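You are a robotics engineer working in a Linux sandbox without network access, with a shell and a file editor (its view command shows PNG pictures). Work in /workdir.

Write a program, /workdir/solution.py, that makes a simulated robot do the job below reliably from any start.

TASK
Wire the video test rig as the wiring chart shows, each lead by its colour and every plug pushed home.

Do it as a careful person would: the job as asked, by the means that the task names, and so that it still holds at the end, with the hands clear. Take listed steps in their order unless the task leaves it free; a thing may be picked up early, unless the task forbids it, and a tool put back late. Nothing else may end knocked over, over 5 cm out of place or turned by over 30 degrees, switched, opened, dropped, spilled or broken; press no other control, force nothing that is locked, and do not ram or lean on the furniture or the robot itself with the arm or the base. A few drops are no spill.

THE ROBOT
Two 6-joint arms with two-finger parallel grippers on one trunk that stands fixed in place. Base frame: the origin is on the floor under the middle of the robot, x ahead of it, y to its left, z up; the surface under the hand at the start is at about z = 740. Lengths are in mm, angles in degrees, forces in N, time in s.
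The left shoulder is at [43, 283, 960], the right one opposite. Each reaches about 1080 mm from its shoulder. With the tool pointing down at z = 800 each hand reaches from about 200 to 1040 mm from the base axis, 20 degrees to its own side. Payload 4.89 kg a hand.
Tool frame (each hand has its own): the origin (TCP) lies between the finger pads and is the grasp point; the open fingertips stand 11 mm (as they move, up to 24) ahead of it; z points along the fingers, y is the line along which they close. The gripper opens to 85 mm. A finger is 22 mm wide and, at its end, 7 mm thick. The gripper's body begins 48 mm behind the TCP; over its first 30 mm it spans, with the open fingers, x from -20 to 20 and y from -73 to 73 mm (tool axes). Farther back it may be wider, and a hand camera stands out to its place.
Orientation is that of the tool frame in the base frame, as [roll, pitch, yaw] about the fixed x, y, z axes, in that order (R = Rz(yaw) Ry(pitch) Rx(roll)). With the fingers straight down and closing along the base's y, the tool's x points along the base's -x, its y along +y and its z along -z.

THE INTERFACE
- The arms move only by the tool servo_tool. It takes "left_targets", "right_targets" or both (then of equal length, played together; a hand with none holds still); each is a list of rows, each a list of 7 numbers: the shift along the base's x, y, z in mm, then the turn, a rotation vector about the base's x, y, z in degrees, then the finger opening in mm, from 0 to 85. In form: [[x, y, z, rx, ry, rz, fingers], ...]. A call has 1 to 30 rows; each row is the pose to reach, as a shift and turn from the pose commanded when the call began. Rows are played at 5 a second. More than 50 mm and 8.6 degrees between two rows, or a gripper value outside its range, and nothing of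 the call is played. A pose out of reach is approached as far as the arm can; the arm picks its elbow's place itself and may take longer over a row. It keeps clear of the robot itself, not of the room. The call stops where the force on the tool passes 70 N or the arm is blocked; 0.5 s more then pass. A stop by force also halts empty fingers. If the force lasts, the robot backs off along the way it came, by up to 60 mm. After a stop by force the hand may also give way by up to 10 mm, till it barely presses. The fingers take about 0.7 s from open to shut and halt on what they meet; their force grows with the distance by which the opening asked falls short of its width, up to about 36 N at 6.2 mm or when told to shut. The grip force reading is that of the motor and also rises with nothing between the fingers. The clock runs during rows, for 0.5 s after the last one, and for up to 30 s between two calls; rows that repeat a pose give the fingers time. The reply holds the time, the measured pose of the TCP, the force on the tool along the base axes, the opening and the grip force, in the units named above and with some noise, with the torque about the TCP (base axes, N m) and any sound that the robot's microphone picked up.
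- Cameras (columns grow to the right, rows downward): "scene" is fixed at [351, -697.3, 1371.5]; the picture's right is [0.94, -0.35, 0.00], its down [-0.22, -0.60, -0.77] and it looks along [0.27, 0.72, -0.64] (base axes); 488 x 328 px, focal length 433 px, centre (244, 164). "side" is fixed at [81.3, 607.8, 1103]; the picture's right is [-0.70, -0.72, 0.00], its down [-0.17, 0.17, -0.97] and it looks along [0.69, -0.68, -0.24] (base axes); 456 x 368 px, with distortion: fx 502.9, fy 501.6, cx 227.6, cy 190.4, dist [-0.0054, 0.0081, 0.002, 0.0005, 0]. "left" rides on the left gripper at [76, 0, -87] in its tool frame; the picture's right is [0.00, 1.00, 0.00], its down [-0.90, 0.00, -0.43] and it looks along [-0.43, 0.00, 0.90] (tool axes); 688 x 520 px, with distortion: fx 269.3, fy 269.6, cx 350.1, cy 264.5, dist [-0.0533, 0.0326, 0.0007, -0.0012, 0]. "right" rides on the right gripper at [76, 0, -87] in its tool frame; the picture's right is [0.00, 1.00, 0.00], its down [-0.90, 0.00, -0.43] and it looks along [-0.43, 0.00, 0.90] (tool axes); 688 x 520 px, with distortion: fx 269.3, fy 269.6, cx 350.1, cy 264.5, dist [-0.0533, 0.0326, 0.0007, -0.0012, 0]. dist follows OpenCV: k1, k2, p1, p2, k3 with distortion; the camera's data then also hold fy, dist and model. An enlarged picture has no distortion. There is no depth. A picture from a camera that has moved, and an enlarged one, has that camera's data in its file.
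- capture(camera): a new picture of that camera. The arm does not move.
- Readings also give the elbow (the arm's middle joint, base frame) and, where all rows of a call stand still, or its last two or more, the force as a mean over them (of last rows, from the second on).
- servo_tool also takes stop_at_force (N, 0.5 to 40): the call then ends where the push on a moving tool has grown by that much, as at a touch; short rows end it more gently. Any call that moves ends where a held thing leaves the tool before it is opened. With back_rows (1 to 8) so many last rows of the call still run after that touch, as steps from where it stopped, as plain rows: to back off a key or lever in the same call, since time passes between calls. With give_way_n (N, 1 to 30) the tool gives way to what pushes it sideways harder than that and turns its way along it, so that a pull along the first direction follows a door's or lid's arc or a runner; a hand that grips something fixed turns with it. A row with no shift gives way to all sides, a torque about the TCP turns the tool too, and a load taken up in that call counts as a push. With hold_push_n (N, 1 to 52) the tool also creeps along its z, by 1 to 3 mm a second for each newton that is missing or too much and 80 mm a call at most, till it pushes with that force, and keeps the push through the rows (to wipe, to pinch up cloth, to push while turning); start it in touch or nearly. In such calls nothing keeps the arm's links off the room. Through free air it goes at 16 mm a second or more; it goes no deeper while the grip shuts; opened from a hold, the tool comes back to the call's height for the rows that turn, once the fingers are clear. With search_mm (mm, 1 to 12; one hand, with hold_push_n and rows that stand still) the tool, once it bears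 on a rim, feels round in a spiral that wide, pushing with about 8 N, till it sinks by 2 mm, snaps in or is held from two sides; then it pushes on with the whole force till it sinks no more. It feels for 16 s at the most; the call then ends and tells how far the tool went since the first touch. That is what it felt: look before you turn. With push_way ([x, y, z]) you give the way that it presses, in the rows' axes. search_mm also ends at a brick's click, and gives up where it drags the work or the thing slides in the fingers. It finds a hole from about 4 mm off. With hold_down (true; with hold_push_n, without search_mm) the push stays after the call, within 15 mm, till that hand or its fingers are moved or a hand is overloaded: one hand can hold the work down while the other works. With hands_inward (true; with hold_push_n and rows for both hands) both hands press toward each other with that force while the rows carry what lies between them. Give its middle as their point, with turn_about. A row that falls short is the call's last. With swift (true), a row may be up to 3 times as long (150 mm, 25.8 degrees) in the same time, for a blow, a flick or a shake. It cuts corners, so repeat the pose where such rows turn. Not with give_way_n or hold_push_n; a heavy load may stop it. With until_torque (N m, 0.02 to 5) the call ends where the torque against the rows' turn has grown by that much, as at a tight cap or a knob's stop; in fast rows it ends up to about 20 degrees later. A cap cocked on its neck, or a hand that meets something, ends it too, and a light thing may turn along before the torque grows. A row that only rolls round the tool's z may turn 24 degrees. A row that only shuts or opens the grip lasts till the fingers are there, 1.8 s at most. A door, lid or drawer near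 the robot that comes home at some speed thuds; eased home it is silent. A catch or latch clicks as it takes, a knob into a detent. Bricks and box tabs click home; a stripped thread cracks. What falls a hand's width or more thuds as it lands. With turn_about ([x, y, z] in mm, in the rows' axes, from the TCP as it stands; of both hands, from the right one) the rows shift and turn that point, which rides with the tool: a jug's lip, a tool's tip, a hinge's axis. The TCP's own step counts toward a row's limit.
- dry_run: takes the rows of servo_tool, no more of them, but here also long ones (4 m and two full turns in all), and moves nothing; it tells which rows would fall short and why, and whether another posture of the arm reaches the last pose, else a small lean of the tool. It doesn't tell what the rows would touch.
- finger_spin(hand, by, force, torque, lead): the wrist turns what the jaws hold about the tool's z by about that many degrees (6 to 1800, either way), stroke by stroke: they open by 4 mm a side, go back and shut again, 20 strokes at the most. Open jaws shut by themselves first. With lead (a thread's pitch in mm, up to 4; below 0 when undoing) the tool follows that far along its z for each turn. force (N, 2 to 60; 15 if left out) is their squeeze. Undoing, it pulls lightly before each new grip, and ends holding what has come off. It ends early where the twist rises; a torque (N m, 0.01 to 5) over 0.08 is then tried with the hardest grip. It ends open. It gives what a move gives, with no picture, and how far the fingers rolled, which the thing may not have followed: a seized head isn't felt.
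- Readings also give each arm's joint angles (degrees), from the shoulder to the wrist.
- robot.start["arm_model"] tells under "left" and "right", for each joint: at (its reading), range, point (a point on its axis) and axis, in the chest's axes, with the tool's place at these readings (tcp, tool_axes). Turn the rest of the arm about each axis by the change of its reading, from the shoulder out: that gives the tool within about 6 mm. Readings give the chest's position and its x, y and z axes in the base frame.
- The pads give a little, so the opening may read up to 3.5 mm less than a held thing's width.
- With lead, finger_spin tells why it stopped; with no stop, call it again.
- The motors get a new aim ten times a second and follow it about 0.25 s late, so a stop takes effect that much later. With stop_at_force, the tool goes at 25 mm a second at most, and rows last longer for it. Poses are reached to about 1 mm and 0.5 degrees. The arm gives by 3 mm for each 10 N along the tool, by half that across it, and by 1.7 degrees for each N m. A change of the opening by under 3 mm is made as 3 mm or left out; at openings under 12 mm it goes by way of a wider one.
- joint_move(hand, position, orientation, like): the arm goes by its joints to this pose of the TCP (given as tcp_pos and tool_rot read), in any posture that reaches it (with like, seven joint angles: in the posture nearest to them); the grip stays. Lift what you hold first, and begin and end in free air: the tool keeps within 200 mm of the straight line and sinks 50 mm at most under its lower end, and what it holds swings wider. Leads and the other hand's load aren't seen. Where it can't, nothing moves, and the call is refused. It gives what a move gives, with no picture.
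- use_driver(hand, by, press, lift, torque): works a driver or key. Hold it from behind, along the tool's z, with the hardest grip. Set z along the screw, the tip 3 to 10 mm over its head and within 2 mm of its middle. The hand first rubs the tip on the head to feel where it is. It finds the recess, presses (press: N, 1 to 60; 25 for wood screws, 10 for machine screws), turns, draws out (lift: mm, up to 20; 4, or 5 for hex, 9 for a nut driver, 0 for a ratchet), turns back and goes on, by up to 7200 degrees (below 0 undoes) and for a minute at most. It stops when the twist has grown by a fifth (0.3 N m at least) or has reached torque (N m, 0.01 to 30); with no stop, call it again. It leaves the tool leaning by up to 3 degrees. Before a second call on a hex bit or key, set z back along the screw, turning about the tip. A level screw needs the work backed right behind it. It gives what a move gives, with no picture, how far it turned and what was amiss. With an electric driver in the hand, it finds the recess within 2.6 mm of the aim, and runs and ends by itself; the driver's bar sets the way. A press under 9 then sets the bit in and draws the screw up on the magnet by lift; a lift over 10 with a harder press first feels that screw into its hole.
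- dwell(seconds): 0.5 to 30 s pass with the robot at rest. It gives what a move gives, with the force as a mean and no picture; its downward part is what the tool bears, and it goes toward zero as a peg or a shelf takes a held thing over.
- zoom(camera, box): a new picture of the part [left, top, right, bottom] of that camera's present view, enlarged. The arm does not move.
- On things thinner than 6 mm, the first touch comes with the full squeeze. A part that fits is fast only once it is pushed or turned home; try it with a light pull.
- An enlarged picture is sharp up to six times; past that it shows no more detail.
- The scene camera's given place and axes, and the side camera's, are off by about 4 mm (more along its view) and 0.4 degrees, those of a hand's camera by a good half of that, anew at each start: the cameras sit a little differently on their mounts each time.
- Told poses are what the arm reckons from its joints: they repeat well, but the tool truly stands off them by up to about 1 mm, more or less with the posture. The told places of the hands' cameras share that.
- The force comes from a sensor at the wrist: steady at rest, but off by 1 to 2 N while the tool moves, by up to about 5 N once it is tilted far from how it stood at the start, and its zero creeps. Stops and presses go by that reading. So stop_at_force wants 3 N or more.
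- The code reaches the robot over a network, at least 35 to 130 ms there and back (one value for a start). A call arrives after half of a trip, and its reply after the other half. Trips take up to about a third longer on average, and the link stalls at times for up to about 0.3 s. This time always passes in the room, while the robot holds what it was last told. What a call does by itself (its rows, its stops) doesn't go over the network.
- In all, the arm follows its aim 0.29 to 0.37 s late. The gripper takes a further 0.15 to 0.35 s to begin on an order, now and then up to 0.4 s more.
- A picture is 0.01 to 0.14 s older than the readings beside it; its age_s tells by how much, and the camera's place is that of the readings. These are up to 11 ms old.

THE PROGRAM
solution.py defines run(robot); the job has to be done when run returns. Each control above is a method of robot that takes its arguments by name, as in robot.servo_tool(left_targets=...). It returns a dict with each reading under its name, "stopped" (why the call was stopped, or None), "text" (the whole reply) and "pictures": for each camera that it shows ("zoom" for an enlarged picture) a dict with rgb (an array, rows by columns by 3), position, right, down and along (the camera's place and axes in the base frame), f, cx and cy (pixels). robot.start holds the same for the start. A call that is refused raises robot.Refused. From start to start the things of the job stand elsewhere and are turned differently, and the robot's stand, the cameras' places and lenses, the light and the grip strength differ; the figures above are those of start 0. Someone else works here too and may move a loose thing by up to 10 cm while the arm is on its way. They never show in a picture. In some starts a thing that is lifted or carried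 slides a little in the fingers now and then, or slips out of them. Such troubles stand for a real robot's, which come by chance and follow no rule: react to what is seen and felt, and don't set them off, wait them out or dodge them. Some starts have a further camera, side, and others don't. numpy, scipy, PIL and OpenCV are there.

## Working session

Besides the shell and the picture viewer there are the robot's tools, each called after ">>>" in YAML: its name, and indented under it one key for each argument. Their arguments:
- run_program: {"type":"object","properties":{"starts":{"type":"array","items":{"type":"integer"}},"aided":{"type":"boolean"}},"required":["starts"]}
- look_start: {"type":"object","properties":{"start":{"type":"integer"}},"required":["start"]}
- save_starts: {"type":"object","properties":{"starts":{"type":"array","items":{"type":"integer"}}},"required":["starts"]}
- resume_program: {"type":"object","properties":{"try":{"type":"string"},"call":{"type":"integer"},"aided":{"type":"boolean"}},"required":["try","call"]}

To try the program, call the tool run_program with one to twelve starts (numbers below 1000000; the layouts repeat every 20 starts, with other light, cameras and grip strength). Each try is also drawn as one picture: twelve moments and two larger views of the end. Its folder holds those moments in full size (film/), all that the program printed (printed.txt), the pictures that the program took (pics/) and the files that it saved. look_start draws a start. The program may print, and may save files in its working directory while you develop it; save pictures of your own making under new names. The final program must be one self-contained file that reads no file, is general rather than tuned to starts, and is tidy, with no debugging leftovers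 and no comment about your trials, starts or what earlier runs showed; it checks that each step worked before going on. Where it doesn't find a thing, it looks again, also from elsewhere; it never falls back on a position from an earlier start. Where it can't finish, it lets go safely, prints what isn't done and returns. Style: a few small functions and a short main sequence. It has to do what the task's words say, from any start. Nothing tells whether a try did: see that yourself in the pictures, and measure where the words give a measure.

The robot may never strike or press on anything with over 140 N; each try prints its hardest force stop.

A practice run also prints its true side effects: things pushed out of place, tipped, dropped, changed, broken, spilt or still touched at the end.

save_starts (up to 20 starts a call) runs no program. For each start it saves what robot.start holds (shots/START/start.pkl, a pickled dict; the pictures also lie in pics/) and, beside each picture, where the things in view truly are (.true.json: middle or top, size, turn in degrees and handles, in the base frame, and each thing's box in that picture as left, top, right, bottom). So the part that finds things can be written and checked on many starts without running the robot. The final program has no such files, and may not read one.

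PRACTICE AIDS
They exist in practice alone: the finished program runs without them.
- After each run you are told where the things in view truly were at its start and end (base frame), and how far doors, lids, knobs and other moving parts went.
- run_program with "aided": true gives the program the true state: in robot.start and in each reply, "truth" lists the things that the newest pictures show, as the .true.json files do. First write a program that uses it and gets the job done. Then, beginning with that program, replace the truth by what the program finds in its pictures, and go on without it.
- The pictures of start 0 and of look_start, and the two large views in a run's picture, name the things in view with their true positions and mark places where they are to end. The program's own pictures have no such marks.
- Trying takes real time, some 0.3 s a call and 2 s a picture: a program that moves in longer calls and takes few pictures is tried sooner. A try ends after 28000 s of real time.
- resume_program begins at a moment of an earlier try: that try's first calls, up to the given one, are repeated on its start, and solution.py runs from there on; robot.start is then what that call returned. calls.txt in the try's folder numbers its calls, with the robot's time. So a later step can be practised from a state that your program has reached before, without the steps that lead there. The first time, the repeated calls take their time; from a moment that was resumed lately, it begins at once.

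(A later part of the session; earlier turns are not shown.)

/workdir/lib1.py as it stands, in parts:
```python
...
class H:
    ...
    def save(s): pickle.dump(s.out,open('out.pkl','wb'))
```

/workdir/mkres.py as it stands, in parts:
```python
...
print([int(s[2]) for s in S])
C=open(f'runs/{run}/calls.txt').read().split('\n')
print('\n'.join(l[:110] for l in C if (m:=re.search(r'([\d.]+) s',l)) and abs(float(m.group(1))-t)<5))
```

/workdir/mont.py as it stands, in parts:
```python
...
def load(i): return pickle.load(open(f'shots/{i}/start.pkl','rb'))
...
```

```bash
cd /workdir; cat > fin.py <<'EOF'
# python fin.py PREFIX [first last] -> v/a.png : per run the chart as read and the two last hand pictures (socket strip)
import sys,glob,json,os,numpy as np,cv2
from PIL import Image,ImageDraw
runs=sorted(glob.glob(f'runs/{sys.argv[1]}_start*'))
if len(sys.argv)>2: runs=runs[int(sys.argv[2]):int(sys.argv[3])]
rows=[]
for r in runs:
    fs=sorted(glob.glob(r+'/pics/*_zoom.png'),key=lambda f:int(os.path.basename(f).split('_')[0]))
    js=[json.load(open(f[:-3]+'json')) for f in fs]
    along=lambda j: j.get('along') or j.get('camera',{}).get('along')
    chart=[f for f,j in zip(fs[:14],js) if abs(along(j)[2])<0.9 and along(j)[0]>0.4][-1]
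    ims=[Image.open(chart).convert('RGB')]+[Image.open(f).convert('RGB').rotate(180) for f in fs[-2:]]
    ims=[i.resize((int(i.width*300/i.height),300)) for i in ims]
    ims[0]=ims[0].rotate(180)
    row=Image.new('RGB',(sum(i.width for i in ims),300)); x=0
    for i in ims: row.paste(i,(x,0)); x+=i.width
    ImageDraw.Draw(row).text((3,3),r[5:],fill=(255,0,0)); rows.append(row)
out=Image.new('RGB',(rows[0].width,300*len(rows)))
for k,r in enumerate(rows): out.paste(r,(0,300*k))
out.save('v/a.png'); print(out.size)
EOF
cat runs/041_start100/pics/478_zoom.json | head -30; python fin.py 041 0 5
```

```text
{"position": [654.5, -272.9, 1142.9], "right": [-0.0031, 1.0, -0.0003], "down": [0.938, 0.003, 0.3467], "along": [0.3467, 0.0008, -0.938], "f": 438.7, "cx": 341.3, "cy": 440.4, "age_s": 0.036}(1200, 1500)
```

View /workdir/v/a.png

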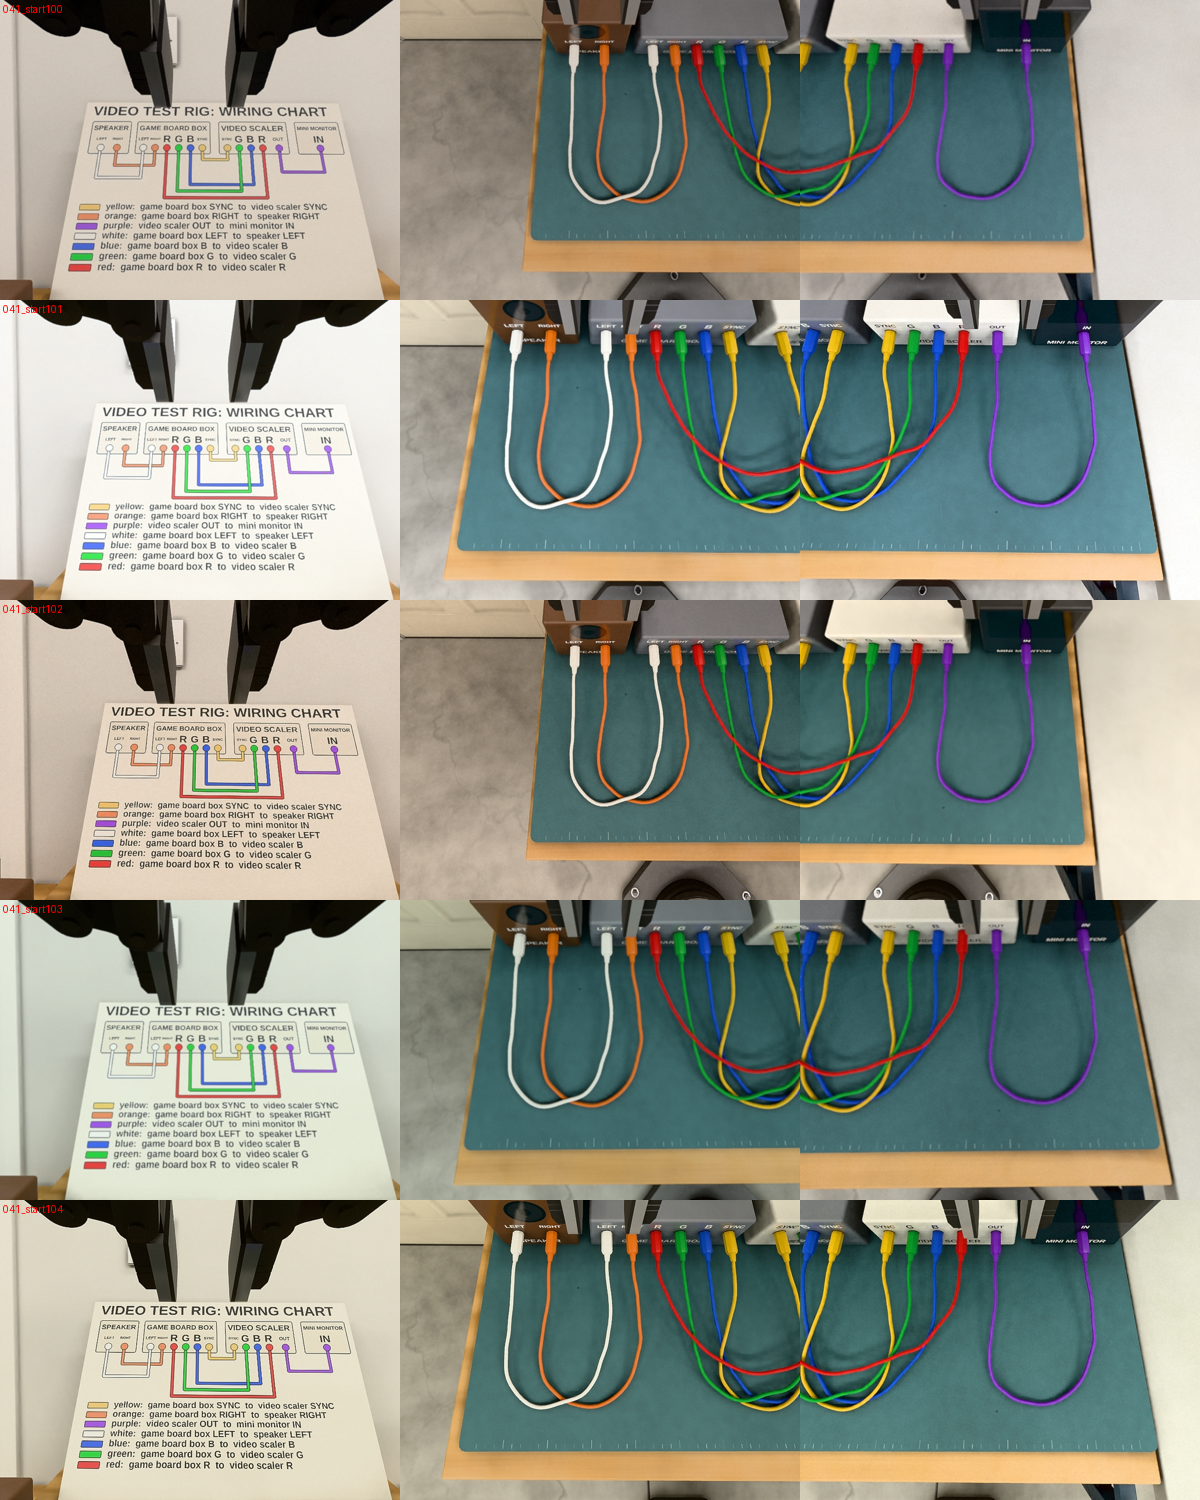

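```bash
cd /workdir; python fin.py 041 5 10
```

```text
(1200, 1500)
```

View /workdir/v/a.png

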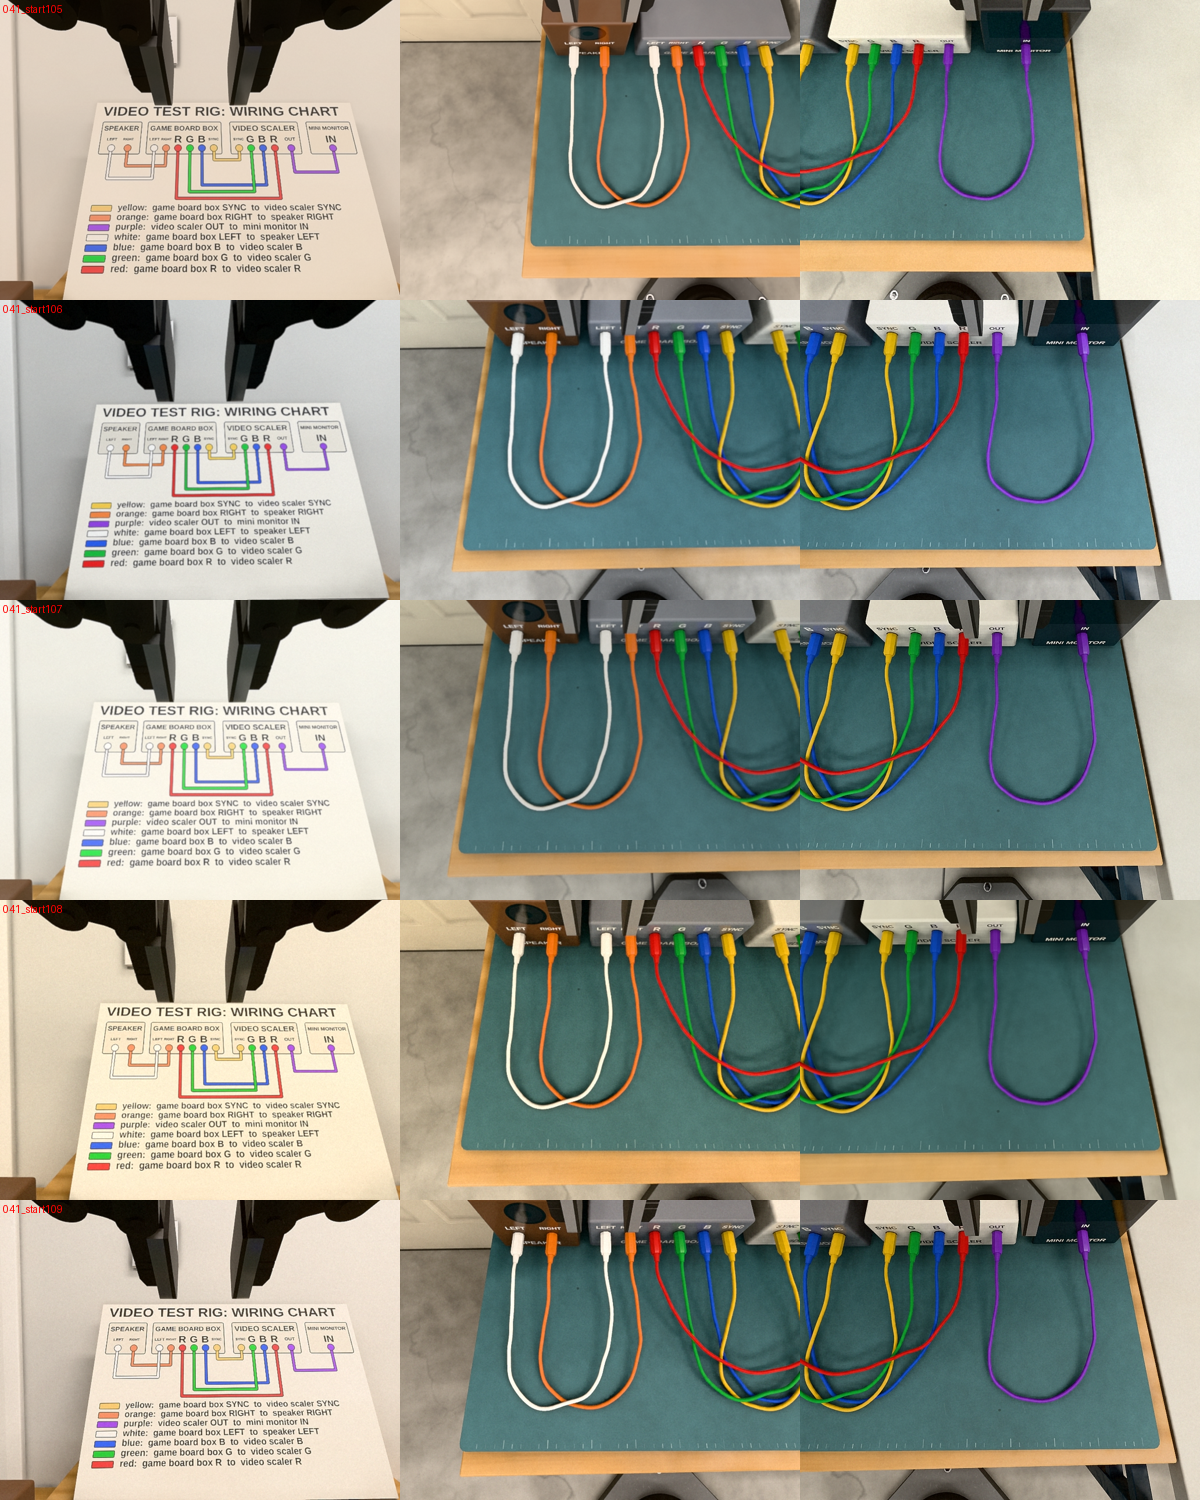

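```bash
cd /workdir; sed -n 1,3p runs/041_start100/calls.txt; cat > seq.py <<'EOF'
# python seq.py RUN : the zoom pictures of a tidy run, classed by their focal length; shows where a step was repeated
import sys,glob,json,os,re
for r in sys.argv[1:]:
    r='runs/'+r
    C=[l.split() for l in open(r+'/calls.txt') if re.match(r'\d+ ',l)]
    Z=[c for c in C if c[3]=='zoom']
    fs=sorted(glob.glob(r+'/pics/*_zoom.json'),key=lambda f:int(os.path.basename(f).split('_')[0]))
    out=''
    for c,f in zip(Z,fs):
        j=json.load(open(f)); k=j['f']
        out+='o' if k<500 else 'c' if k<700 else 'H' if k<1170 else 'L' if k<1290 else 'k' if k<1450 else 'r'
    print(r[5:],len(Z),len(fs),out.replace('Hr','i'))
EOF
python seq.py $(cd runs; ls -d 041_*)
```

```text
1 2.1 s servo_tool
2 2.2 s zoom
3 2.6 s zoom
041_start100 105 105 kkoooocooooooooooooooooLLLLiiooLLLLiiooLLLLiiooLLLLiiooLLLLiiooLLLLiiooLLLLooooooLLLLiioooo
041_start101 95 95 kkoooocooooooooooooooooLLLLiiooLLLLiiooLLLLiiiooLLLLiiooLLLLiiooLLLLiiooLLLLiioo
041_start102 95 95 kkoooocooooooooooooooooLLLLiiooLLLLiiooLLLLiiooLLLLiiooLLLLiiooLLLLiiooLLLLiioooo
041_start103 97 97 kkoooocooooooooooooooooLLLLiiiooLLLLiiooLLLLiiooLLLLiiooLLLLiiiooLLLLiiooLLLLiioo
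041_start104 93 93 kkoooocooooooooooooooooLLLLiiooLLLLiiooLLLLiiooLLLLiiooLLLLiiooLLLLiiooLLLLiioo
041_start105 95 95 kkoooocooooooooooooooooLLLLiiooLLLLiiooLLLLiiooLLLLiiooLLLLiiooLLLLiiooLLLLiioooo
041_start106 101 101 kkoooocooooooooooooooooLLLLiiiooLLLLiiooLLLLiiiooLLLLiiiooLLLLiiooLLLLiiooLLLLiiioo
041_start107 93 93 kkoooocooooooooooooooooLLLLiiooLLLLiiooLLLLiiooLLLLiiooLLLLiiooLLLLiiooLLLLiioo
041_start108 93 93 kkoooocooooooooooooooooLLLLiiooLLLLiiooLLLLiiooLLLLiiooLLLLiiooLLLLiiooLLLLiioo
041_start109 103 103 kkoooocooooooooooooooooLLLLiiiooLLLLiiiooLLLLiiiooLLLLiiiooLLLLiiooLLLLiiiooLLLLiioo
```

```bash
cd /workdir; cat > pp.py <<'EOF'
# python pp.py RUN k0,k1,.. cols : montage of the k-th zoom pictures of a tidy run
import sys,glob,os,re
from PIL import Image,ImageDraw
r='runs/'+sys.argv[1]; ks=[int(k) for k in sys.argv[2].split(',')]; n=int(sys.argv[3])
Z=[l.split() for l in open(r+'/calls.txt') if l.strip().endswith('zoom')]
fs=sorted(glob.glob(r+'/pics/*_zoom.png'),key=lambda f:int(os.path.basename(f).split('_')[0]))
W=1280//n; H=W*3//4; out=Image.new('RGB',(W*n,H*((len(ks)+n-1)//n)))
for i,k in enumerate(ks):
    im=Image.open(fs[k]).convert('RGB').rotate(180).resize((W,H)); ImageDraw.Draw(im).text((3,3),f'{k} call {Z[k][0]} t={Z[k][1]}',fill=(255,0,0)); out.paste(im,(W*(i%n),H*(i//n)))
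out.save('v/a.png')
EOF
python pp.py 041_start100 81,82,83,85,87,88,91,92,93,95,101,102 4; awk '$2>780 && $2<925' runs/041_start100/calls.txt | awk '{printf "%s:%s%s ", $1,$2,substr($4,1,1)}'
```

```text
334:781.0s 335:782.9s 336:785.9s 337:785.9z 338:786.1z 339:789.6s 340:789.6z 341:791.2s 342:791.3z 343:798.9s 344:805.0s 345:810.7s 346:812.6s 347:812.7z 348:814.2s 349:814.4z 350:822.1s 351:828.5s 352:834.2s 353:835.5s 354:836.8s 355:838.7s 356:841.1s 357:842.4s 358:844.0s 359:847.5s 360:849.0s 361:850.9s 362:852.6s 363:854.6s 364:858.1s 365:858.2z 366:858.3z 367:866.9s 368:867.0z 369:867.1z 370:876.6s 371:876.7z 372:876.8z 373:880.3s 374:880.4z 375:882.0s 376:882.0z 377:889.7s 378:895.8s 379:901.5s 380:903.5s 381:903.5z 382:905.1s 383:905.2z 384:912.8s 385:918.9s 386:924.6s 
```

View /workdir/v/a.png

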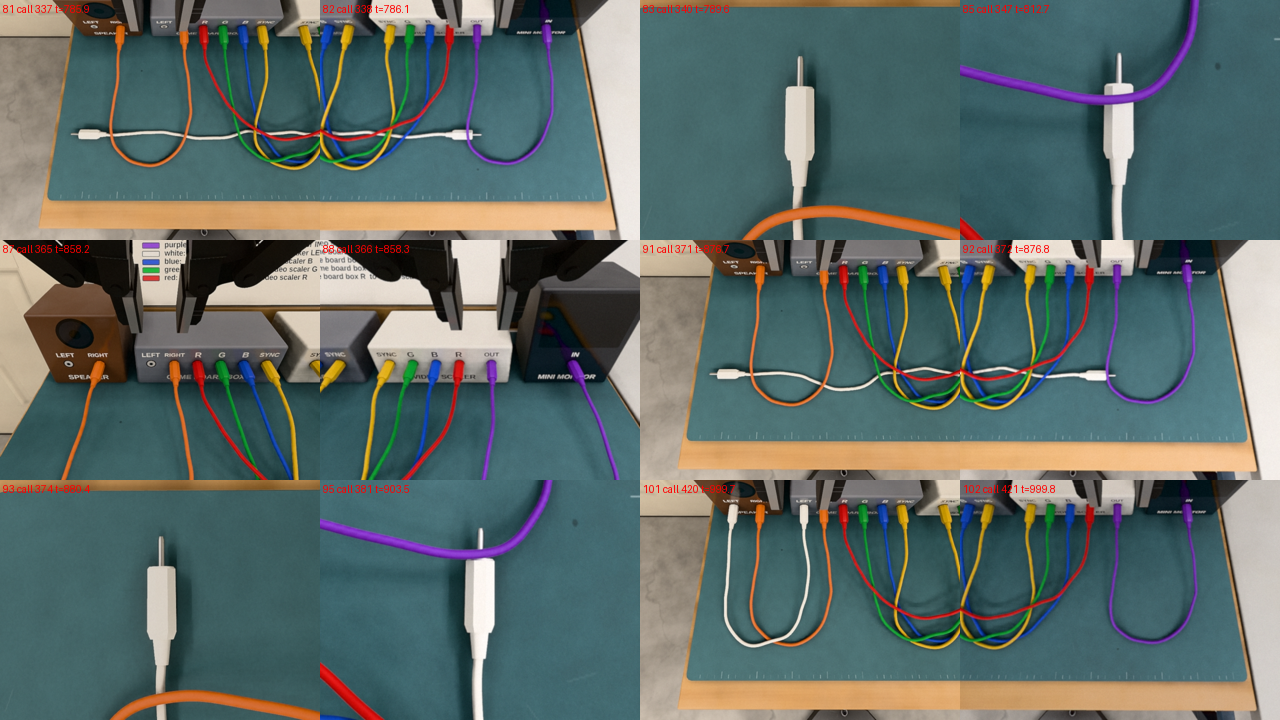

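>>> run_program:
  starts: [110,111,112,113,114,115,116,117,118,119]

```text
start 110: the program ran to its end; ended at 914 s after 393 calls; force stops 0; side effects: none; picture: runs/042_start110/film.png
truly, at the start (base frame, mm): video lead middle [703.0, 68.0, 753.0]; jack plug middle [542.0, 235.0, 756.0], turned -24.0 degrees; jack plug middle [863.0, -100.0, 756.0], turned 30.0 degrees; audio lead middle [781.0, -59.0, 753.0]; jack plug middle [620.0, 108.0, 756.0], turned -26.0 degrees; jack plug middle [942.0, -226.0, 756.0], turned -4.0 degrees; video lead middle [666.0, 16.0, 753.0]; jack plug middle [505.0, 183.0, 756.0], turned -26.0 degrees; jack plug middle [827.0, -151.0, 756.0], turned -4.0 degrees; video lead middle [727.0, -92.0, 753.0]; jack plug middle [566.0, 75.0, 756.0], turned -23.0 degrees; jack plug middle [888.0, -259.0, 756.0], turned 19.0 degrees; audio lead middle [609.0, -14.0, 753.0]; jack plug middle [448.0, 153.0, 756.0], turned 5.0 degrees; jack plug middle [770.0, -181.0, 756.0], turned 25.0 degrees; video lead middle [690.0, -144.0, 753.0]
truly, at the end (base frame, mm): video lead middle [698.0, -58.0, 769.0]; jack plug middle [727.0, 83.0, 792.0], turned 72.0 degrees; jack plug middle [841.0, -36.0, 792.0], turned 150.0 degrees; audio lead middle [537.0, 107.0, 770.0]; jack plug middle [589.0, 226.0, 792.0], turned 123.0 degrees; jack plug middle [661.0, 152.0, 792.0], turned -86.0 degrees; video lead middle [845.0, -213.0, 770.0]; jack plug middle [894.0, -90.0, 792.0], turned -45.0 degrees; jack plug middle [971.0, -171.0, 792.0], turned 173.0 degrees; video lead middle [696.0, -39.0, 778.0]; jack plug middle [683.0, 129.0, 792.0], turned 97.0 degrees; jack plug middle [863.0, -59.0, 792.0], turned -66.0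 degrees; audio lead middle [510.0, 134.0, 772.0]; jack plug middle [559.0, 258.0, 792.0], turned 41.0 degrees; jack plug middle [638.0, 175.0, 792.0], turned 24.0 degrees; video lead middle [684.0, -46.0, 770.0]

start 111: the program ran to its end; ended at 892 s after 392 calls; force stops 0; side effects: none; picture: runs/042_start111/film.png
truly, at the start (base frame, mm): video lead middle [696.0, 97.0, 753.0]; jack plug middle [693.0, 329.0, 756.0], turned -67.0 degrees; jack plug middle [697.0, -135.0, 756.0], turned -13.0 degrees; audio lead middle [666.0, -50.0, 753.0]; jack plug middle [664.0, 182.0, 756.0], turned -69.0 degrees; jack plug middle [668.0, -282.0, 756.0], turned -47.0 degrees; video lead middle [633.0, 84.0, 753.0]; jack plug middle [631.0, 316.0, 756.0], turned -69.0 degrees; jack plug middle [636.0, -148.0, 756.0], turned -47.0 degrees; video lead middle [604.0, -36.0, 753.0]; jack plug middle [602.0, 196.0, 756.0], turned -66.0 degrees; jack plug middle [606.0, -268.0, 756.0], turned -25.0 degrees; audio lead middle [572.0, 102.0, 753.0]; jack plug middle [569.0, 334.0, 756.0], turned -39.0 degrees; jack plug middle [573.0, -130.0, 756.0], turned -18.0 degrees; video lead middle [542.0, -49.0, 753.0]
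truly, at the end (base frame, mm): video lead middle [606.0, 9.0, 769.0]; jack plug middle [724.0, 91.0, 792.0], turned 78.0 degrees; jack plug middle [725.0, -73.0, 792.0], turned 97.0 degrees; audio lead middle [602.0, 239.0, 770.0]; jack plug middle [722.0, 290.0, 792.0], turned 61.0 degrees; jack plug middle [723.0, 187.0, 792.0], turned -156.0 degrees; video lead middle [606.0, -205.0, 770.0]; jack plug middle [726.0, -149.0, 792.0], turned -13.0 degrees; jack plug middle [727.0, -261.0, 792.0], turned -121.0 degrees; video lead middle [617.0, 24.0, 778.0]; jack plug middle [723.0, 155.0, 792.0], turned 48.0 degrees; jack plug middle [726.0, -105.0, 792.0], turned -138.0 degrees; audio lead middle [601.0, 277.0, 772.0]; jack plug middle [722.0, 334.0, 792.0], turned -136.0 degrees; jack plug middle [723.0, 219.0, 792.0], turned 24.0 degrees; video lead middle [604.0, 27.0, 770.0]

start 112: the program ran to its end; ended at 896 s after 388 calls; force stops 0; side effects: none; picture: runs/042_start112/film.png
truly, at the start (base frame, mm): video lead middle [674.0, 40.0, 753.0]; jack plug middle [673.0, 272.0, 756.0], turned -68.0 degrees; jack plug middle [674.0, -192.0, 756.0], turned -14.0 degrees; audio lead middle [643.0, -106.0, 753.0]; jack plug middle [642.0, 126.0, 756.0], turned -69.0 degrees; jack plug middle [643.0, -338.0, 756.0], turned -47.0 degrees; video lead middle [611.0, 28.0, 753.0]; jack plug middle [611.0, 260.0, 756.0], turned -69.0 degrees; jack plug middle [612.0, -204.0, 756.0], turned -47.0 degrees; video lead middle [581.0, -92.0, 753.0]; jack plug middle [580.0, 140.0, 756.0], turned -67.0 degrees; jack plug middle [581.0, -324.0, 756.0], turned -25.0 degrees; audio lead middle [550.0, 46.0, 753.0]; jack plug middle [549.0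, 278.0, 756.0], turned -39.0 degrees; jack plug middle [550.0, -186.0, 756.0], turned -18.0 degrees; video lead middle [519.0, -104.0, 753.0]
truly, at the end (base frame, mm): video lead middle [584.0, -47.0, 769.0]; jack plug middle [702.0, 34.0, 792.0], turned 84.0 degrees; jack plug middle [702.0, -130.0, 792.0], turned 104.0 degrees; audio lead middle [581.0, 183.0, 770.0]; jack plug middle [702.0, 233.0, 792.0], turned 76.0 degrees; jack plug middle [702.0, 130.0, 792.0], turned 149.0 degrees; video lead middle [582.0, -260.0, 770.0]; jack plug middle [702.0, -206.0, 792.0], turned 43.0 degrees; jack plug middle [703.0, -318.0, 792.0], turned 105.0 degrees; video lead middle [595.0, -33.0, 778.0]; jack plug middle [702.0, 98.0, 792.0], turned 66.0 degrees; jack plug middle [702.0, -162.0, 792.0], turned -167.0 degrees; audio lead middle [580.0, 222.0, 772.0]; jack plug middle [701.0, 277.0, 792.0], turned -179.0 degrees; jack plug middle [702.0, 162.0, 792.0], turned 66.0 degrees; video lead middle [581.0, -28.0, 770.0]

start 113: the program ran to its end; ended at 881 s after 381 calls; force stops 0; side effects: none; picture: runs/042_start113/film.png
truly, at the start (base frame, mm): video lead middle [690.0, 94.0, 753.0]; jack plug middle [697.0, 326.0, 756.0], turned -70.0 degrees; jack plug middle [682.0, -138.0, 756.0], turned -16.0 degrees; audio lead middle [654.0, -51.0, 753.0]; jack plug middle [662.0, 181.0, 756.0], turned -71.0 degrees; jack plug middle [647.0, -283.0, 756.0], turned -49.0 degrees; video lead middle [627.0, 84.0, 753.0]; jack plug middle [635.0, 316.0, 756.0], turned -71.0 degrees; jack plug middle [620.0, -148.0, 756.0], turned -49.0 degrees; video lead middle [593.0, -35.0, 753.0]; jack plug middle [600.0, 197.0, 756.0],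 turned -69.0 degrees; jack plug middle [585.0, -267.0, 756.0], turned -27.0 degrees; audio lead middle [566.0, 104.0, 753.0]; jack plug middle [574.0, 336.0, 756.0], turned -41.0 degrees; jack plug middle [558.0, -128.0, 756.0], turned -20.0 degrees; video lead middle [530.0, -45.0, 753.0]
truly, at the end (base frame, mm): video lead middle [597.0, 10.0, 769.0]; jack plug middle [718.0, 88.0, 792.0], turned 78.0 degrees; jack plug middle [713.0, -77.0, 792.0], turned 97.0 degrees; audio lead middle [602.0, 240.0, 770.0]; jack plug middle [725.0, 286.0, 792.0], turned 79.0 degrees; jack plug middle [721.0, 184.0, 792.0], turned -121.0 degrees; video lead middle [588.0, -203.0, 770.0]; jack plug middle [710.0, -153.0, 792.0], turned -73.0 degrees; jack plug middle [706.0, -265.0, 792.0], turned -139.0 degrees; video lead middle [609.0, 24.0, 778.0]; jack plug middle [720.0, 152.0, 792.0], turned -55.0 degrees; jack plug middle [712.0, -109.0, 792.0], turned 151.0 degrees; audio lead middle [603.0, 278.0, 772.0]; jack plug middle [726.0, 330.0, 792.0], turned -131.0 degrees; jack plug middle [722.0, 216.0, 792.0], turned -39.0 degrees; video lead middle [595.0, 29.0, 770.0]

start 114: the program ran to its end; ended at 890 s after 403 calls; force stops 0; side effects: none; picture: runs/042_start114/film.png
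truly, at the start (base frame, mm): video lead middle [741.0, -6.0, 753.0]; jack plug middle [738.0, 226.0, 756.0], turned -67.0 degrees; jack plug middle [743.0, -238.0, 756.0], turned -13.0 degrees; audio lead middle [711.0, -152.0, 753.0]; jack plug middle [708.0, 79.0, 756.0], turned -69.0 degrees; jack plug middle [714.0, -384.0, 756.0], turned -47.0 degrees; video lead middle [679.0, -19.0, 753.0]; jack plug middle [676.0, 213.0, 756.0], turned -69.0 degrees; jack plug middle [681.0, -251.0, 756.0], turned -47.0 degrees; video lead middle [649.0, -139.0, 753.0]; jack plug middle [646.0, 93.0, 756.0], turned -66.0 degrees; jack plug middle [652.0, -371.0, 756.0], turned -24.0 degrees; audio lead middle [617.0, -2.0, 753.0]; jack plug middle [614.0, 230.0, 756.0], turned -39.0 degrees; jack plug middle [619.0, -234.0, 756.0], turned -18.0 degrees; video lead middle [587.0, -152.0, 753.0]
truly, at the end (base frame, mm): video lead middle [651.0, -94.0, 769.0]; jack plug middle [769.0, -11.0, 792.0], turned 77.0 degrees; jack plug middle [771.0, -176.0, 792.0], turned 102.0 degrees; audio lead middle [646.0, 136.0, 770.0]; jack plug middle [767.0, 188.0, 792.0], turned 81.0 degrees; jack plug middle [768.0, 85.0, 792.0], turned -168.0 degrees; video lead middle [652.0, -308.0, 770.0]; jack plug middle [772.0, -251.0, 792.0], turned -87.0 degrees; jack plug middle [773.0, -364.0, 792.0], turned 143.0 degrees; video lead middle [663.0, -79.0, 778.0]; jack plug middle [768.0, 53.0, 792.0], turned 58.0 degrees; jack plug middle [771.0, -207.0, 792.0], turned -175.0 degrees; audio lead middle [646.0, 175.0, 772.0]; jack plug middle [766.0, 232.0, 792.0], turned -146.0 degrees; jack plug middle [767.0, 117.0, 792.0], turned 59.0 degrees; video lead middle [649.0, -75.0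, 770.0]

start 115: the program ran to its end; ended at 885 s after 385 calls; force stops 0; side effects: none; picture: runs/042_start115/film.png
truly, at the start (base frame, mm): video lead middle [689.0, 3.0, 753.0]; jack plug middle [695.0, 235.0, 756.0], turned -149.0 degrees; jack plug middle [683.0, -229.0, 756.0], turned 5.0 degrees; audio lead middle [654.0, -142.0, 753.0]; jack plug middle [660.0, 89.0, 756.0], turned -143.0 degrees; jack plug middle [649.0, -374.0, 756.0], turned 11.0 degrees; video lead middle [627.0, -8.0, 753.0]; jack plug middle [633.0, 224.0, 756.0], turned -142.0 degrees; jack plug middle [621.0, -240.0, 756.0], turned 9.0 degrees; video lead middle [593.0, -127.0, 753.0]; jack plug middle [599.0, 105.0, 756.0], turned -140.0 degrees; jack plug middle [587.0, -359.0, 756.0], turned 9.0 degrees; audio lead middle [565.0, 12.0, 753.0]; jack plug middle [571.0, 244.0, 756.0], turned -135.0 degrees; jack plug middle [559.0, -220.0, 756.0], turned 8.0 degrees; video lead middle [530.0, -137.0, 753.0]
truly, at the end (base frame, mm): video lead middle [597.0, -82.0, 769.0]; jack plug middle [717.0, -4.0, 792.0], turned -19.0 degrees; jack plug middle [713.0, -168.0, 792.0], turned 117.0 degrees; audio lead middle [600.0, 148.0, 770.0]; jack plug middle [722.0, 195.0, 792.0], turned 73.0 degrees; jack plug middle [719.0, 92.0, 792.0], turned -136.0 degrees; video lead middle [590.0, -295.0, 770.0]; jack plug middle [711.0, -244.0, 792.0], turned -75.0 degrees; jack plug middle [708.0, -356.0, 792.0], turned 172.0 degrees; video lead middle [608.0, -68.0, 778.0]; jack plug middle [718.0, 60.0, 792.0], turned 65.0 degrees; jack plug middle [712.0, -200.0, 792.0], turned -127.0 degrees; audio lead middle [601.0, 187.0, 772.0]; jack plug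 middle [724.0, 239.0, 792.0], turned -102.0 degrees; jack plug middle [720.0, 124.0, 792.0], turned 39.0 degrees; video lead middle [595.0, -64.0, 770.0]

start 116: the program ran to its end; ended at 998 s after 417 calls; force stops 0; side effects: none; picture: runs/042_start116/film.png
truly, at the start (base frame, mm): video lead middle [692.0, 98.0, 753.0]; jack plug middle [692.0, 330.0, 756.0], turned -59.0 degrees; jack plug middle [692.0, -134.0, 756.0], turned -20.0 degrees; audio lead middle [661.0, -48.0, 753.0]; jack plug middle [661.0, 184.0, 756.0], turned -62.0 degrees; jack plug middle [661.0, -280.0, 756.0], turned -53.0 degrees; video lead middle [630.0, 86.0, 753.0]; jack plug middle [630.0, 318.0, 756.0], turned -62.0 degrees; jack plug middle [630.0, -146.0, 756.0], turned -53.0 degrees; video lead middle [599.0, -34.0, 753.0]; jack plug middle [599.0, 198.0, 756.0], turned -63.0 degrees; jack plug middle [599.0, -266.0, 756.0], turned -32.0 degrees; audio lead middle [568.0, 104.0, 753.0]; jack plug middle [568.0, 336.0, 756.0], turned -40.0 degrees; jack plug middle [568.0, -128.0, 756.0], turned -24.0 degrees; video lead middle [537.0, -46.0, 753.0]
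truly, at the end (base frame, mm): video lead middle [602.0, 11.0, 769.0]; jack plug middle [720.0, 92.0, 792.0], turned 77.0 degrees; jack plug middle [720.0, -72.0, 792.0], turned 111.0 degrees; audio lead middle [600.0, 242.0, 770.0]; jack plug middle [720.0, 291.0, 792.0], turned 77.0 degrees; jack plug middle [720.0, 188.0, 792.0], turned -139.0 degrees; video lead middle [600.0, -202.0, 770.0]; jack plug middle [720.0, -148.0, 792.0], turned -76.0 degrees; jack plug middle [720.0, -260.0, 792.0], turned -169.0 degrees; video lead middle [613.0, 25.0, 778.0]; jack plug middle [720.0, 156.0, 792.0], turned 60.0 degrees; jack plug middle [720.0, -104.0, 792.0], turned 138.0 degrees; audio lead middle [599.0, 279.0, 772.0]; jack plug middle [719.0, 335.0, 792.0], turned -106.0 degrees; jack plug middle [720.0, 220.0, 792.0], turned 28.0 degrees; video lead middle [600.0, 30.0, 770.0]

start 117: the program ran to its end; ended at 896 s after 388 calls; force stops 0; side effects: none; picture: runs/042_start117/film.png
truly, at the start (base frame, mm): video lead middle [692.0, 98.0, 753.0]; jack plug middle [692.0, 330.0, 756.0], turned -59.0 degrees; jack plug middle [692.0, -134.0, 756.0], turned -20.0 degrees; audio lead middle [661.0, -48.0, 753.0]; jack plug middle [661.0, 184.0, 756.0], turned -62.0 degrees; jack plug middle [661.0, -280.0, 756.0], turned -53.0 degrees; video lead middle [630.0, 86.0, 753.0]; jack plug middle [630.0, 318.0, 756.0], turned -62.0 degrees; jack plug middle [630.0, -146.0, 756.0], turned -53.0 degrees; video lead middle [599.0, -34.0, 753.0]; jack plug middle [599.0, 198.0, 756.0], turned -63.0 degrees; jack plug middle [599.0, -266.0, 756.0], turned -32.0 degrees; audio lead middle [568.0, 104.0, 753.0]; jack plug middle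 [568.0, 336.0, 756.0], turned -40.0 degrees; jack plug middle [568.0, -128.0, 756.0], turned -24.0 degrees; video lead middle [537.0, -46.0, 753.0]
truly, at the end (base frame, mm): video lead middle [602.0, 11.0, 769.0]; jack plug middle [720.0, 93.0, 792.0], turned 78.0 degrees; jack plug middle [720.0, -72.0, 792.0], turned 120.0 degrees; audio lead middle [600.0, 241.0, 770.0]; jack plug middle [720.0, 291.0, 792.0], turned 81.0 degrees; jack plug middle [720.0, 189.0, 792.0], turned -168.0 degrees; video lead middle [600.0, -203.0, 770.0]; jack plug middle [720.0, -148.0, 792.0], turned 51.0 degrees; jack plug middle [720.0, -260.0, 792.0], turned 136.0 degrees; video lead middle [613.0, 25.0, 778.0]; jack plug middle [720.0, 157.0, 792.0], turned -6.0 degrees; jack plug middle [720.0, -104.0, 792.0], turned -148.0 degrees; audio lead middle [599.0, 279.0, 772.0]; jack plug middle [720.0, 335.0, 792.0], turned 143.0 degrees; jack plug middle [720.0, 220.0, 792.0], turned -94.0 degrees; video lead middle [599.0, 29.0, 770.0]

start 118: the program ran to its end; ended at 893 s after 384 calls; force stops 0; side effects: none; picture: runs/042_start118/film.png
truly, at the start (base frame, mm): video lead middle [692.0, 98.0, 753.0]; jack plug middle [692.0, 330.0, 756.0], turned -59.0 degrees; jack plug middle [692.0, -134.0, 756.0], turned -20.0 degrees; audio lead middle [661.0, -48.0, 753.0]; jack plug middle [661.0, 184.0, 756.0], turned -62.0 degrees; jack plug middle [661.0, -280.0, 756.0], turned -53.0 degrees; video lead middle [630.0, 86.0, 753.0]; jack plug middle [630.0, 318.0, 756.0], turned -62.0 degrees; jack plug middle [630.0, -146.0, 756.0], turned -53.0 degrees; video lead middle [599.0, -34.0, 753.0]; jack plug middle [599.0, 198.0, 756.0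], turned -63.0 degrees; jack plug middle [599.0, -266.0, 756.0], turned -32.0 degrees; audio lead middle [568.0, 104.0, 753.0]; jack plug middle [568.0, 336.0, 756.0], turned -40.0 degrees; jack plug middle [568.0, -128.0, 756.0], turned -24.0 degrees; video lead middle [537.0, -46.0, 753.0]
truly, at the end (base frame, mm): video lead middle [602.0, 11.0, 769.0]; jack plug middle [720.0, 92.0, 792.0], turned 23.0 degrees; jack plug middle [720.0, -73.0, 792.0], turned 97.0 degrees; audio lead middle [600.0, 241.0, 770.0]; jack plug middle [720.0, 291.0, 792.0], turned -1.0 degrees; jack plug middle [720.0, 188.0, 792.0], turned -152.0 degrees; video lead middle [600.0, -203.0, 770.0]; jack plug middle [720.0, -149.0, 792.0], turned -33.0 degrees; jack plug middle [720.0, -260.0, 792.0], turned 164.0 degrees; video lead middle [613.0, 25.0, 778.0]; jack plug middle [720.0, 156.0, 792.0], turned 59.0 degrees; jack plug middle [720.0, -104.0, 792.0], turned -152.0 degrees; audio lead middle [599.0, 279.0, 772.0]; jack plug middle [720.0, 335.0, 792.0], turned 126.0 degrees; jack plug middle [720.0, 220.0, 792.0], turned 8.0 degrees; video lead middle [600.0, 29.0, 770.0]

start 119: the program ran to its end; ended at 1079 s after 448 calls; force stops 0; side effects: none; picture: runs/042_start119/film.png
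truly, at the start (base frame, mm): video lead middle [692.0, 98.0, 753.0]; jack plug middle [692.0, 330.0, 756.0], turned -59.0 degrees; jack plug middle [692.0, -134.0, 756.0], turned -20.0 degrees; audio lead middle [661.0, -48.0, 753.0]; jack plug middle [661.0, 184.0, 756.0], turned -62.0 degrees; jack plug middle [661.0, -280.0, 756.0], turned -53.0 degrees; video lead middle [630.0, 86.0, 753.0]; jack plug middle [630.0, 318.0, 756.0], turned -62.0 degrees; jack plug middle [630.0, -146.0, 756.0], turned -53.0 degrees; video lead middle [599.0, -34.0, 753.0]; jack plug middle [599.0, 198.0, 756.0], turned -63.0 degrees; jack plug middle [599.0, -266.0, 756.0], turned -32.0 degrees; audio lead middle [568.0, 104.0, 753.0]; jack plug middle [568.0, 336.0, 756.0], turned -40.0 degrees; jack plug middle [568.0, -128.0, 756.0], turned -24.0 degrees; video lead middle [537.0, -46.0, 753.0]
truly, at the end (base frame, mm): video lead middle [602.0, 11.0, 769.0]; jack plug middle [720.0, 92.0, 792.0], turned 79.0 degrees; jack plug middle [720.0, -73.0, 792.0], turned 100.0 degrees; audio lead middle [600.0, 241.0, 770.0]; jack plug middle [720.0, 291.0, 792.0], turned -66.0 degrees; jack plug middle [720.0, 188.0, 792.0], turned 133.0 degrees; video lead middle [600.0, -202.0, 770.0]; jack plug middle [720.0, -149.0, 792.0], turned -16.0 degrees; jack plug middle [720.0, -260.0, 792.0], turned -176.0 degrees; video lead middle [613.0, 26.0, 778.0]; jack plug middle [720.0, 156.0, 792.0], turned 68.0 degrees; jack plug middle [720.0, -105.0, 792.0], turned -105.0 degrees; audio lead middle [600.0, 279.0, 771.0]; jack plug middle [720.0, 335.0, 792.0], turned 159.0 degrees; jack plug middle [720.0, 220.0, 792.0], turned 63.0 degrees; video lead middle [599.0, 29.0, 770.0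]
```

```bash
cd /workdir; cat runs/042_*/printed.txt | wc -c; python seq.py $(cd runs; ls -d 042_*)
cat > fin2.py <<'EOF'
# python fin2.py PREFIX -> v/a.png : the two last hand pictures of each run, small
import sys,glob,os
from PIL import Image,ImageDraw
runs=sorted(glob.glob(f'runs/{sys.argv[1]}_start*')); W,H=350,185
out=Image.new('RGB',(4*W,H*((len(runs)+1)//2)))
for k,r in enumerate(runs):
    fs=sorted(glob.glob(r+'/pics/*_zoom.png'),key=lambda f:int(os.path.basename(f).split('_')[0]))
    for j,f in enumerate(fs[-2:]):
        im=Image.open(f).convert('RGB').rotate(180); im=im.resize((W,W*im.height//im.width)).crop((0,0,W,H))
        if not j: ImageDraw.Draw(im).text((3,3),r[5:],fill=(255,0,0))
        out.paste(im,(W*(2*(k%2)+j),H*(k//2)))
out.save('v/a.png')
EOF
python fin2.py 042
```

```text
0
042_start110 95 95 kkoooocooooooooooooooooLLLLiiooLLLLiiooLLLLiiiooLLLLiiooLLLLiiooLLLLiiooLLLLiioo
042_start111 99 99 kkoooocooooooooooooooooLLLLiiiooLLLLiiiooLLLLiiiooLLLLiiooLLLLiiooLLLLiiooLLLLiioo
042_start112 97 97 kkoooocooooooooooooooooLLLLiiooLLLLiiiooLLLLiiooLLLLiiooLLLLiiooLLLLiiiooLLLLiioo
042_start113 93 93 kkoooocooooooooooooooooLLLLiiooLLLLiiooLLLLiiooLLLLiiooLLLLiiooLLLLiiooLLLLiioo
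042_start114 105 105 kkoooocooooooooooooooooLLLLiiiooLLLLiiiooLLLLiiiiooLLLLiiiooLLLLiiooLLLLiiiooLLLLiioo
042_start115 95 95 kkoooocooooooooooooooooLLLLiiiooLLLLiiooLLLLiiooLLLLiiooLLLLiiooLLLLiiooLLLLiioo
042_start116 103 103 kkoooocooooooooooooooooLLLLiiooLLLLiiooLLLLiiooLLLLiiooLLLLiiooLLLLooooooLLLLiiooLLLLiioo
042_start117 97 97 kkoooocooooooooooooooooLLLLiiiooLLLLiiooLLLLiiiooLLLLiiooLLLLiiooLLLLiiooLLLLiioo
042_start118 93 93 kkoooocooooooooooooooooLLLLiiooLLLLiiooLLLLiiooLLLLiiooLLLLiiooLLLLiiooLLLLiioo
042_start119 113 113 kkoooocooooooooooooooooLLLLiiooLLLLiiooLLLLiiooLLLLiiooLLLLooooooLLLLiiooLLLLiiooLLLLooooooLLLLiioo
```

View /workdir/v/a.png

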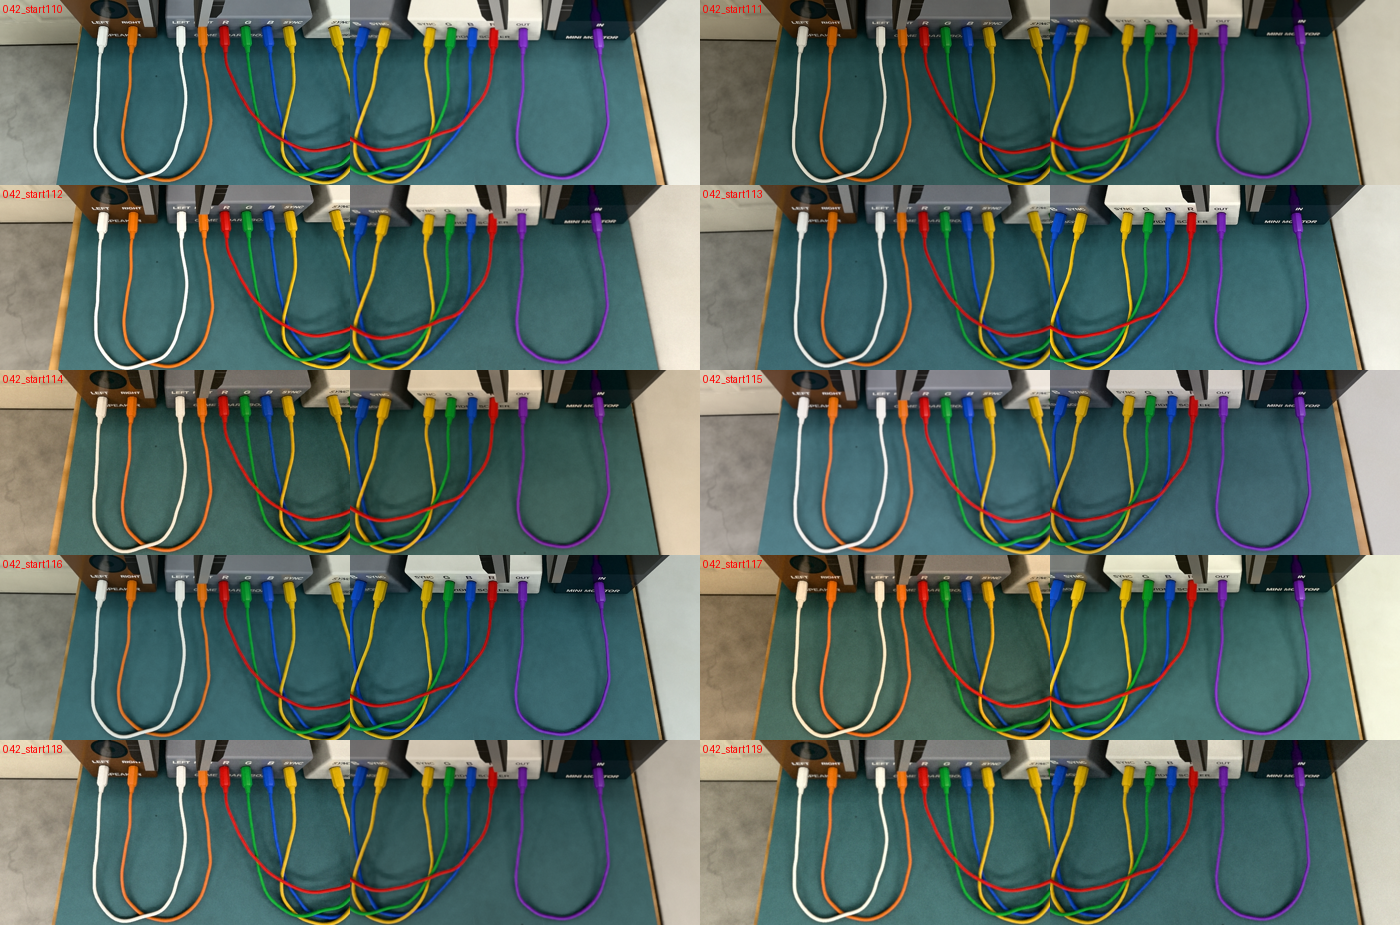

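```bash
cd /workdir; cat > rep.py <<'EOF'
# python rep.py RUN.. : durations of the calls between a pick that was repeated and the next look
import sys,glob,json,os,re
for r in sys.argv[1:]:
    r='runs/'+r
    C=[l.split() for l in open(r+'/calls.txt') if re.match(r'\d+ ',l)]
    Z=[c for c in C if c[3]=='zoom']
    fs=sorted(glob.glob(r+'/pics/*_zoom.json'),key=lambda f:int(os.path.basename(f).split('_')[0]))
    out=''
    for f in fs:
        k=json.load(open(f))['f']; out+='o' if k<500 else 'c' if k<700 else 'H' if k<1170 else 'L' if k<1290 else 'k' if k<1450 else 'r'
    for m in re.finditer('Lo',out):
        a,b=int(Z[m.start()][0]),int(Z[m.start()+1][0])
        print(r[5:],'picture',m.start(),'t',C[a-1][1],' '.join('%.1f'%(float(C[k][1])-float(C[k-1][1])) for k in range(a,b-1)))
EOF
python rep.py 041_start100 042_start116 042_start119; python pp.py 042_start116 69,70,79,80,81,83 3; cp v/a.png v/b.png;  python pp.py 042_start119 57,58,67,68,89,90,99,100 4; python - <<'EOF'
from PIL import Image
a,b=Image.open('/workdir/v/b.png'),Image.open('/workdir/v/a.png')
o=Image.new('RGB',(1280,a.height+b.height)); o.paste(a,(0,0)); o.paste(b,(0,a.height)); o.save('/workdir/v/a.png')
EOF
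```

```text
041_start100 picture 86 t 814.4 7.7 6.4 5.7 1.3 1.3 1.9 2.4 1.3 1.6 3.5 1.5 1.9 1.7 2.0 3.5
042_start116 picture 76 t 688.6 8.0 6.1 5.7 1.9 3.4 2.6 1.4 1.6 3.6 1.8 1.9 1.8 2.0 3.5
042_start119 picture 66 t 558.0 7.8 6.1 5.9 1.7 3.0 1.4 1.5 1.7 1.9 3.5 1.8 1.9 3.7
042_start119 picture 96 t 901.5 7.6 6.0 5.7 1.7 3.2 1.3 1.5 1.9 1.9 3.7 1.6 1.9 3.7
```

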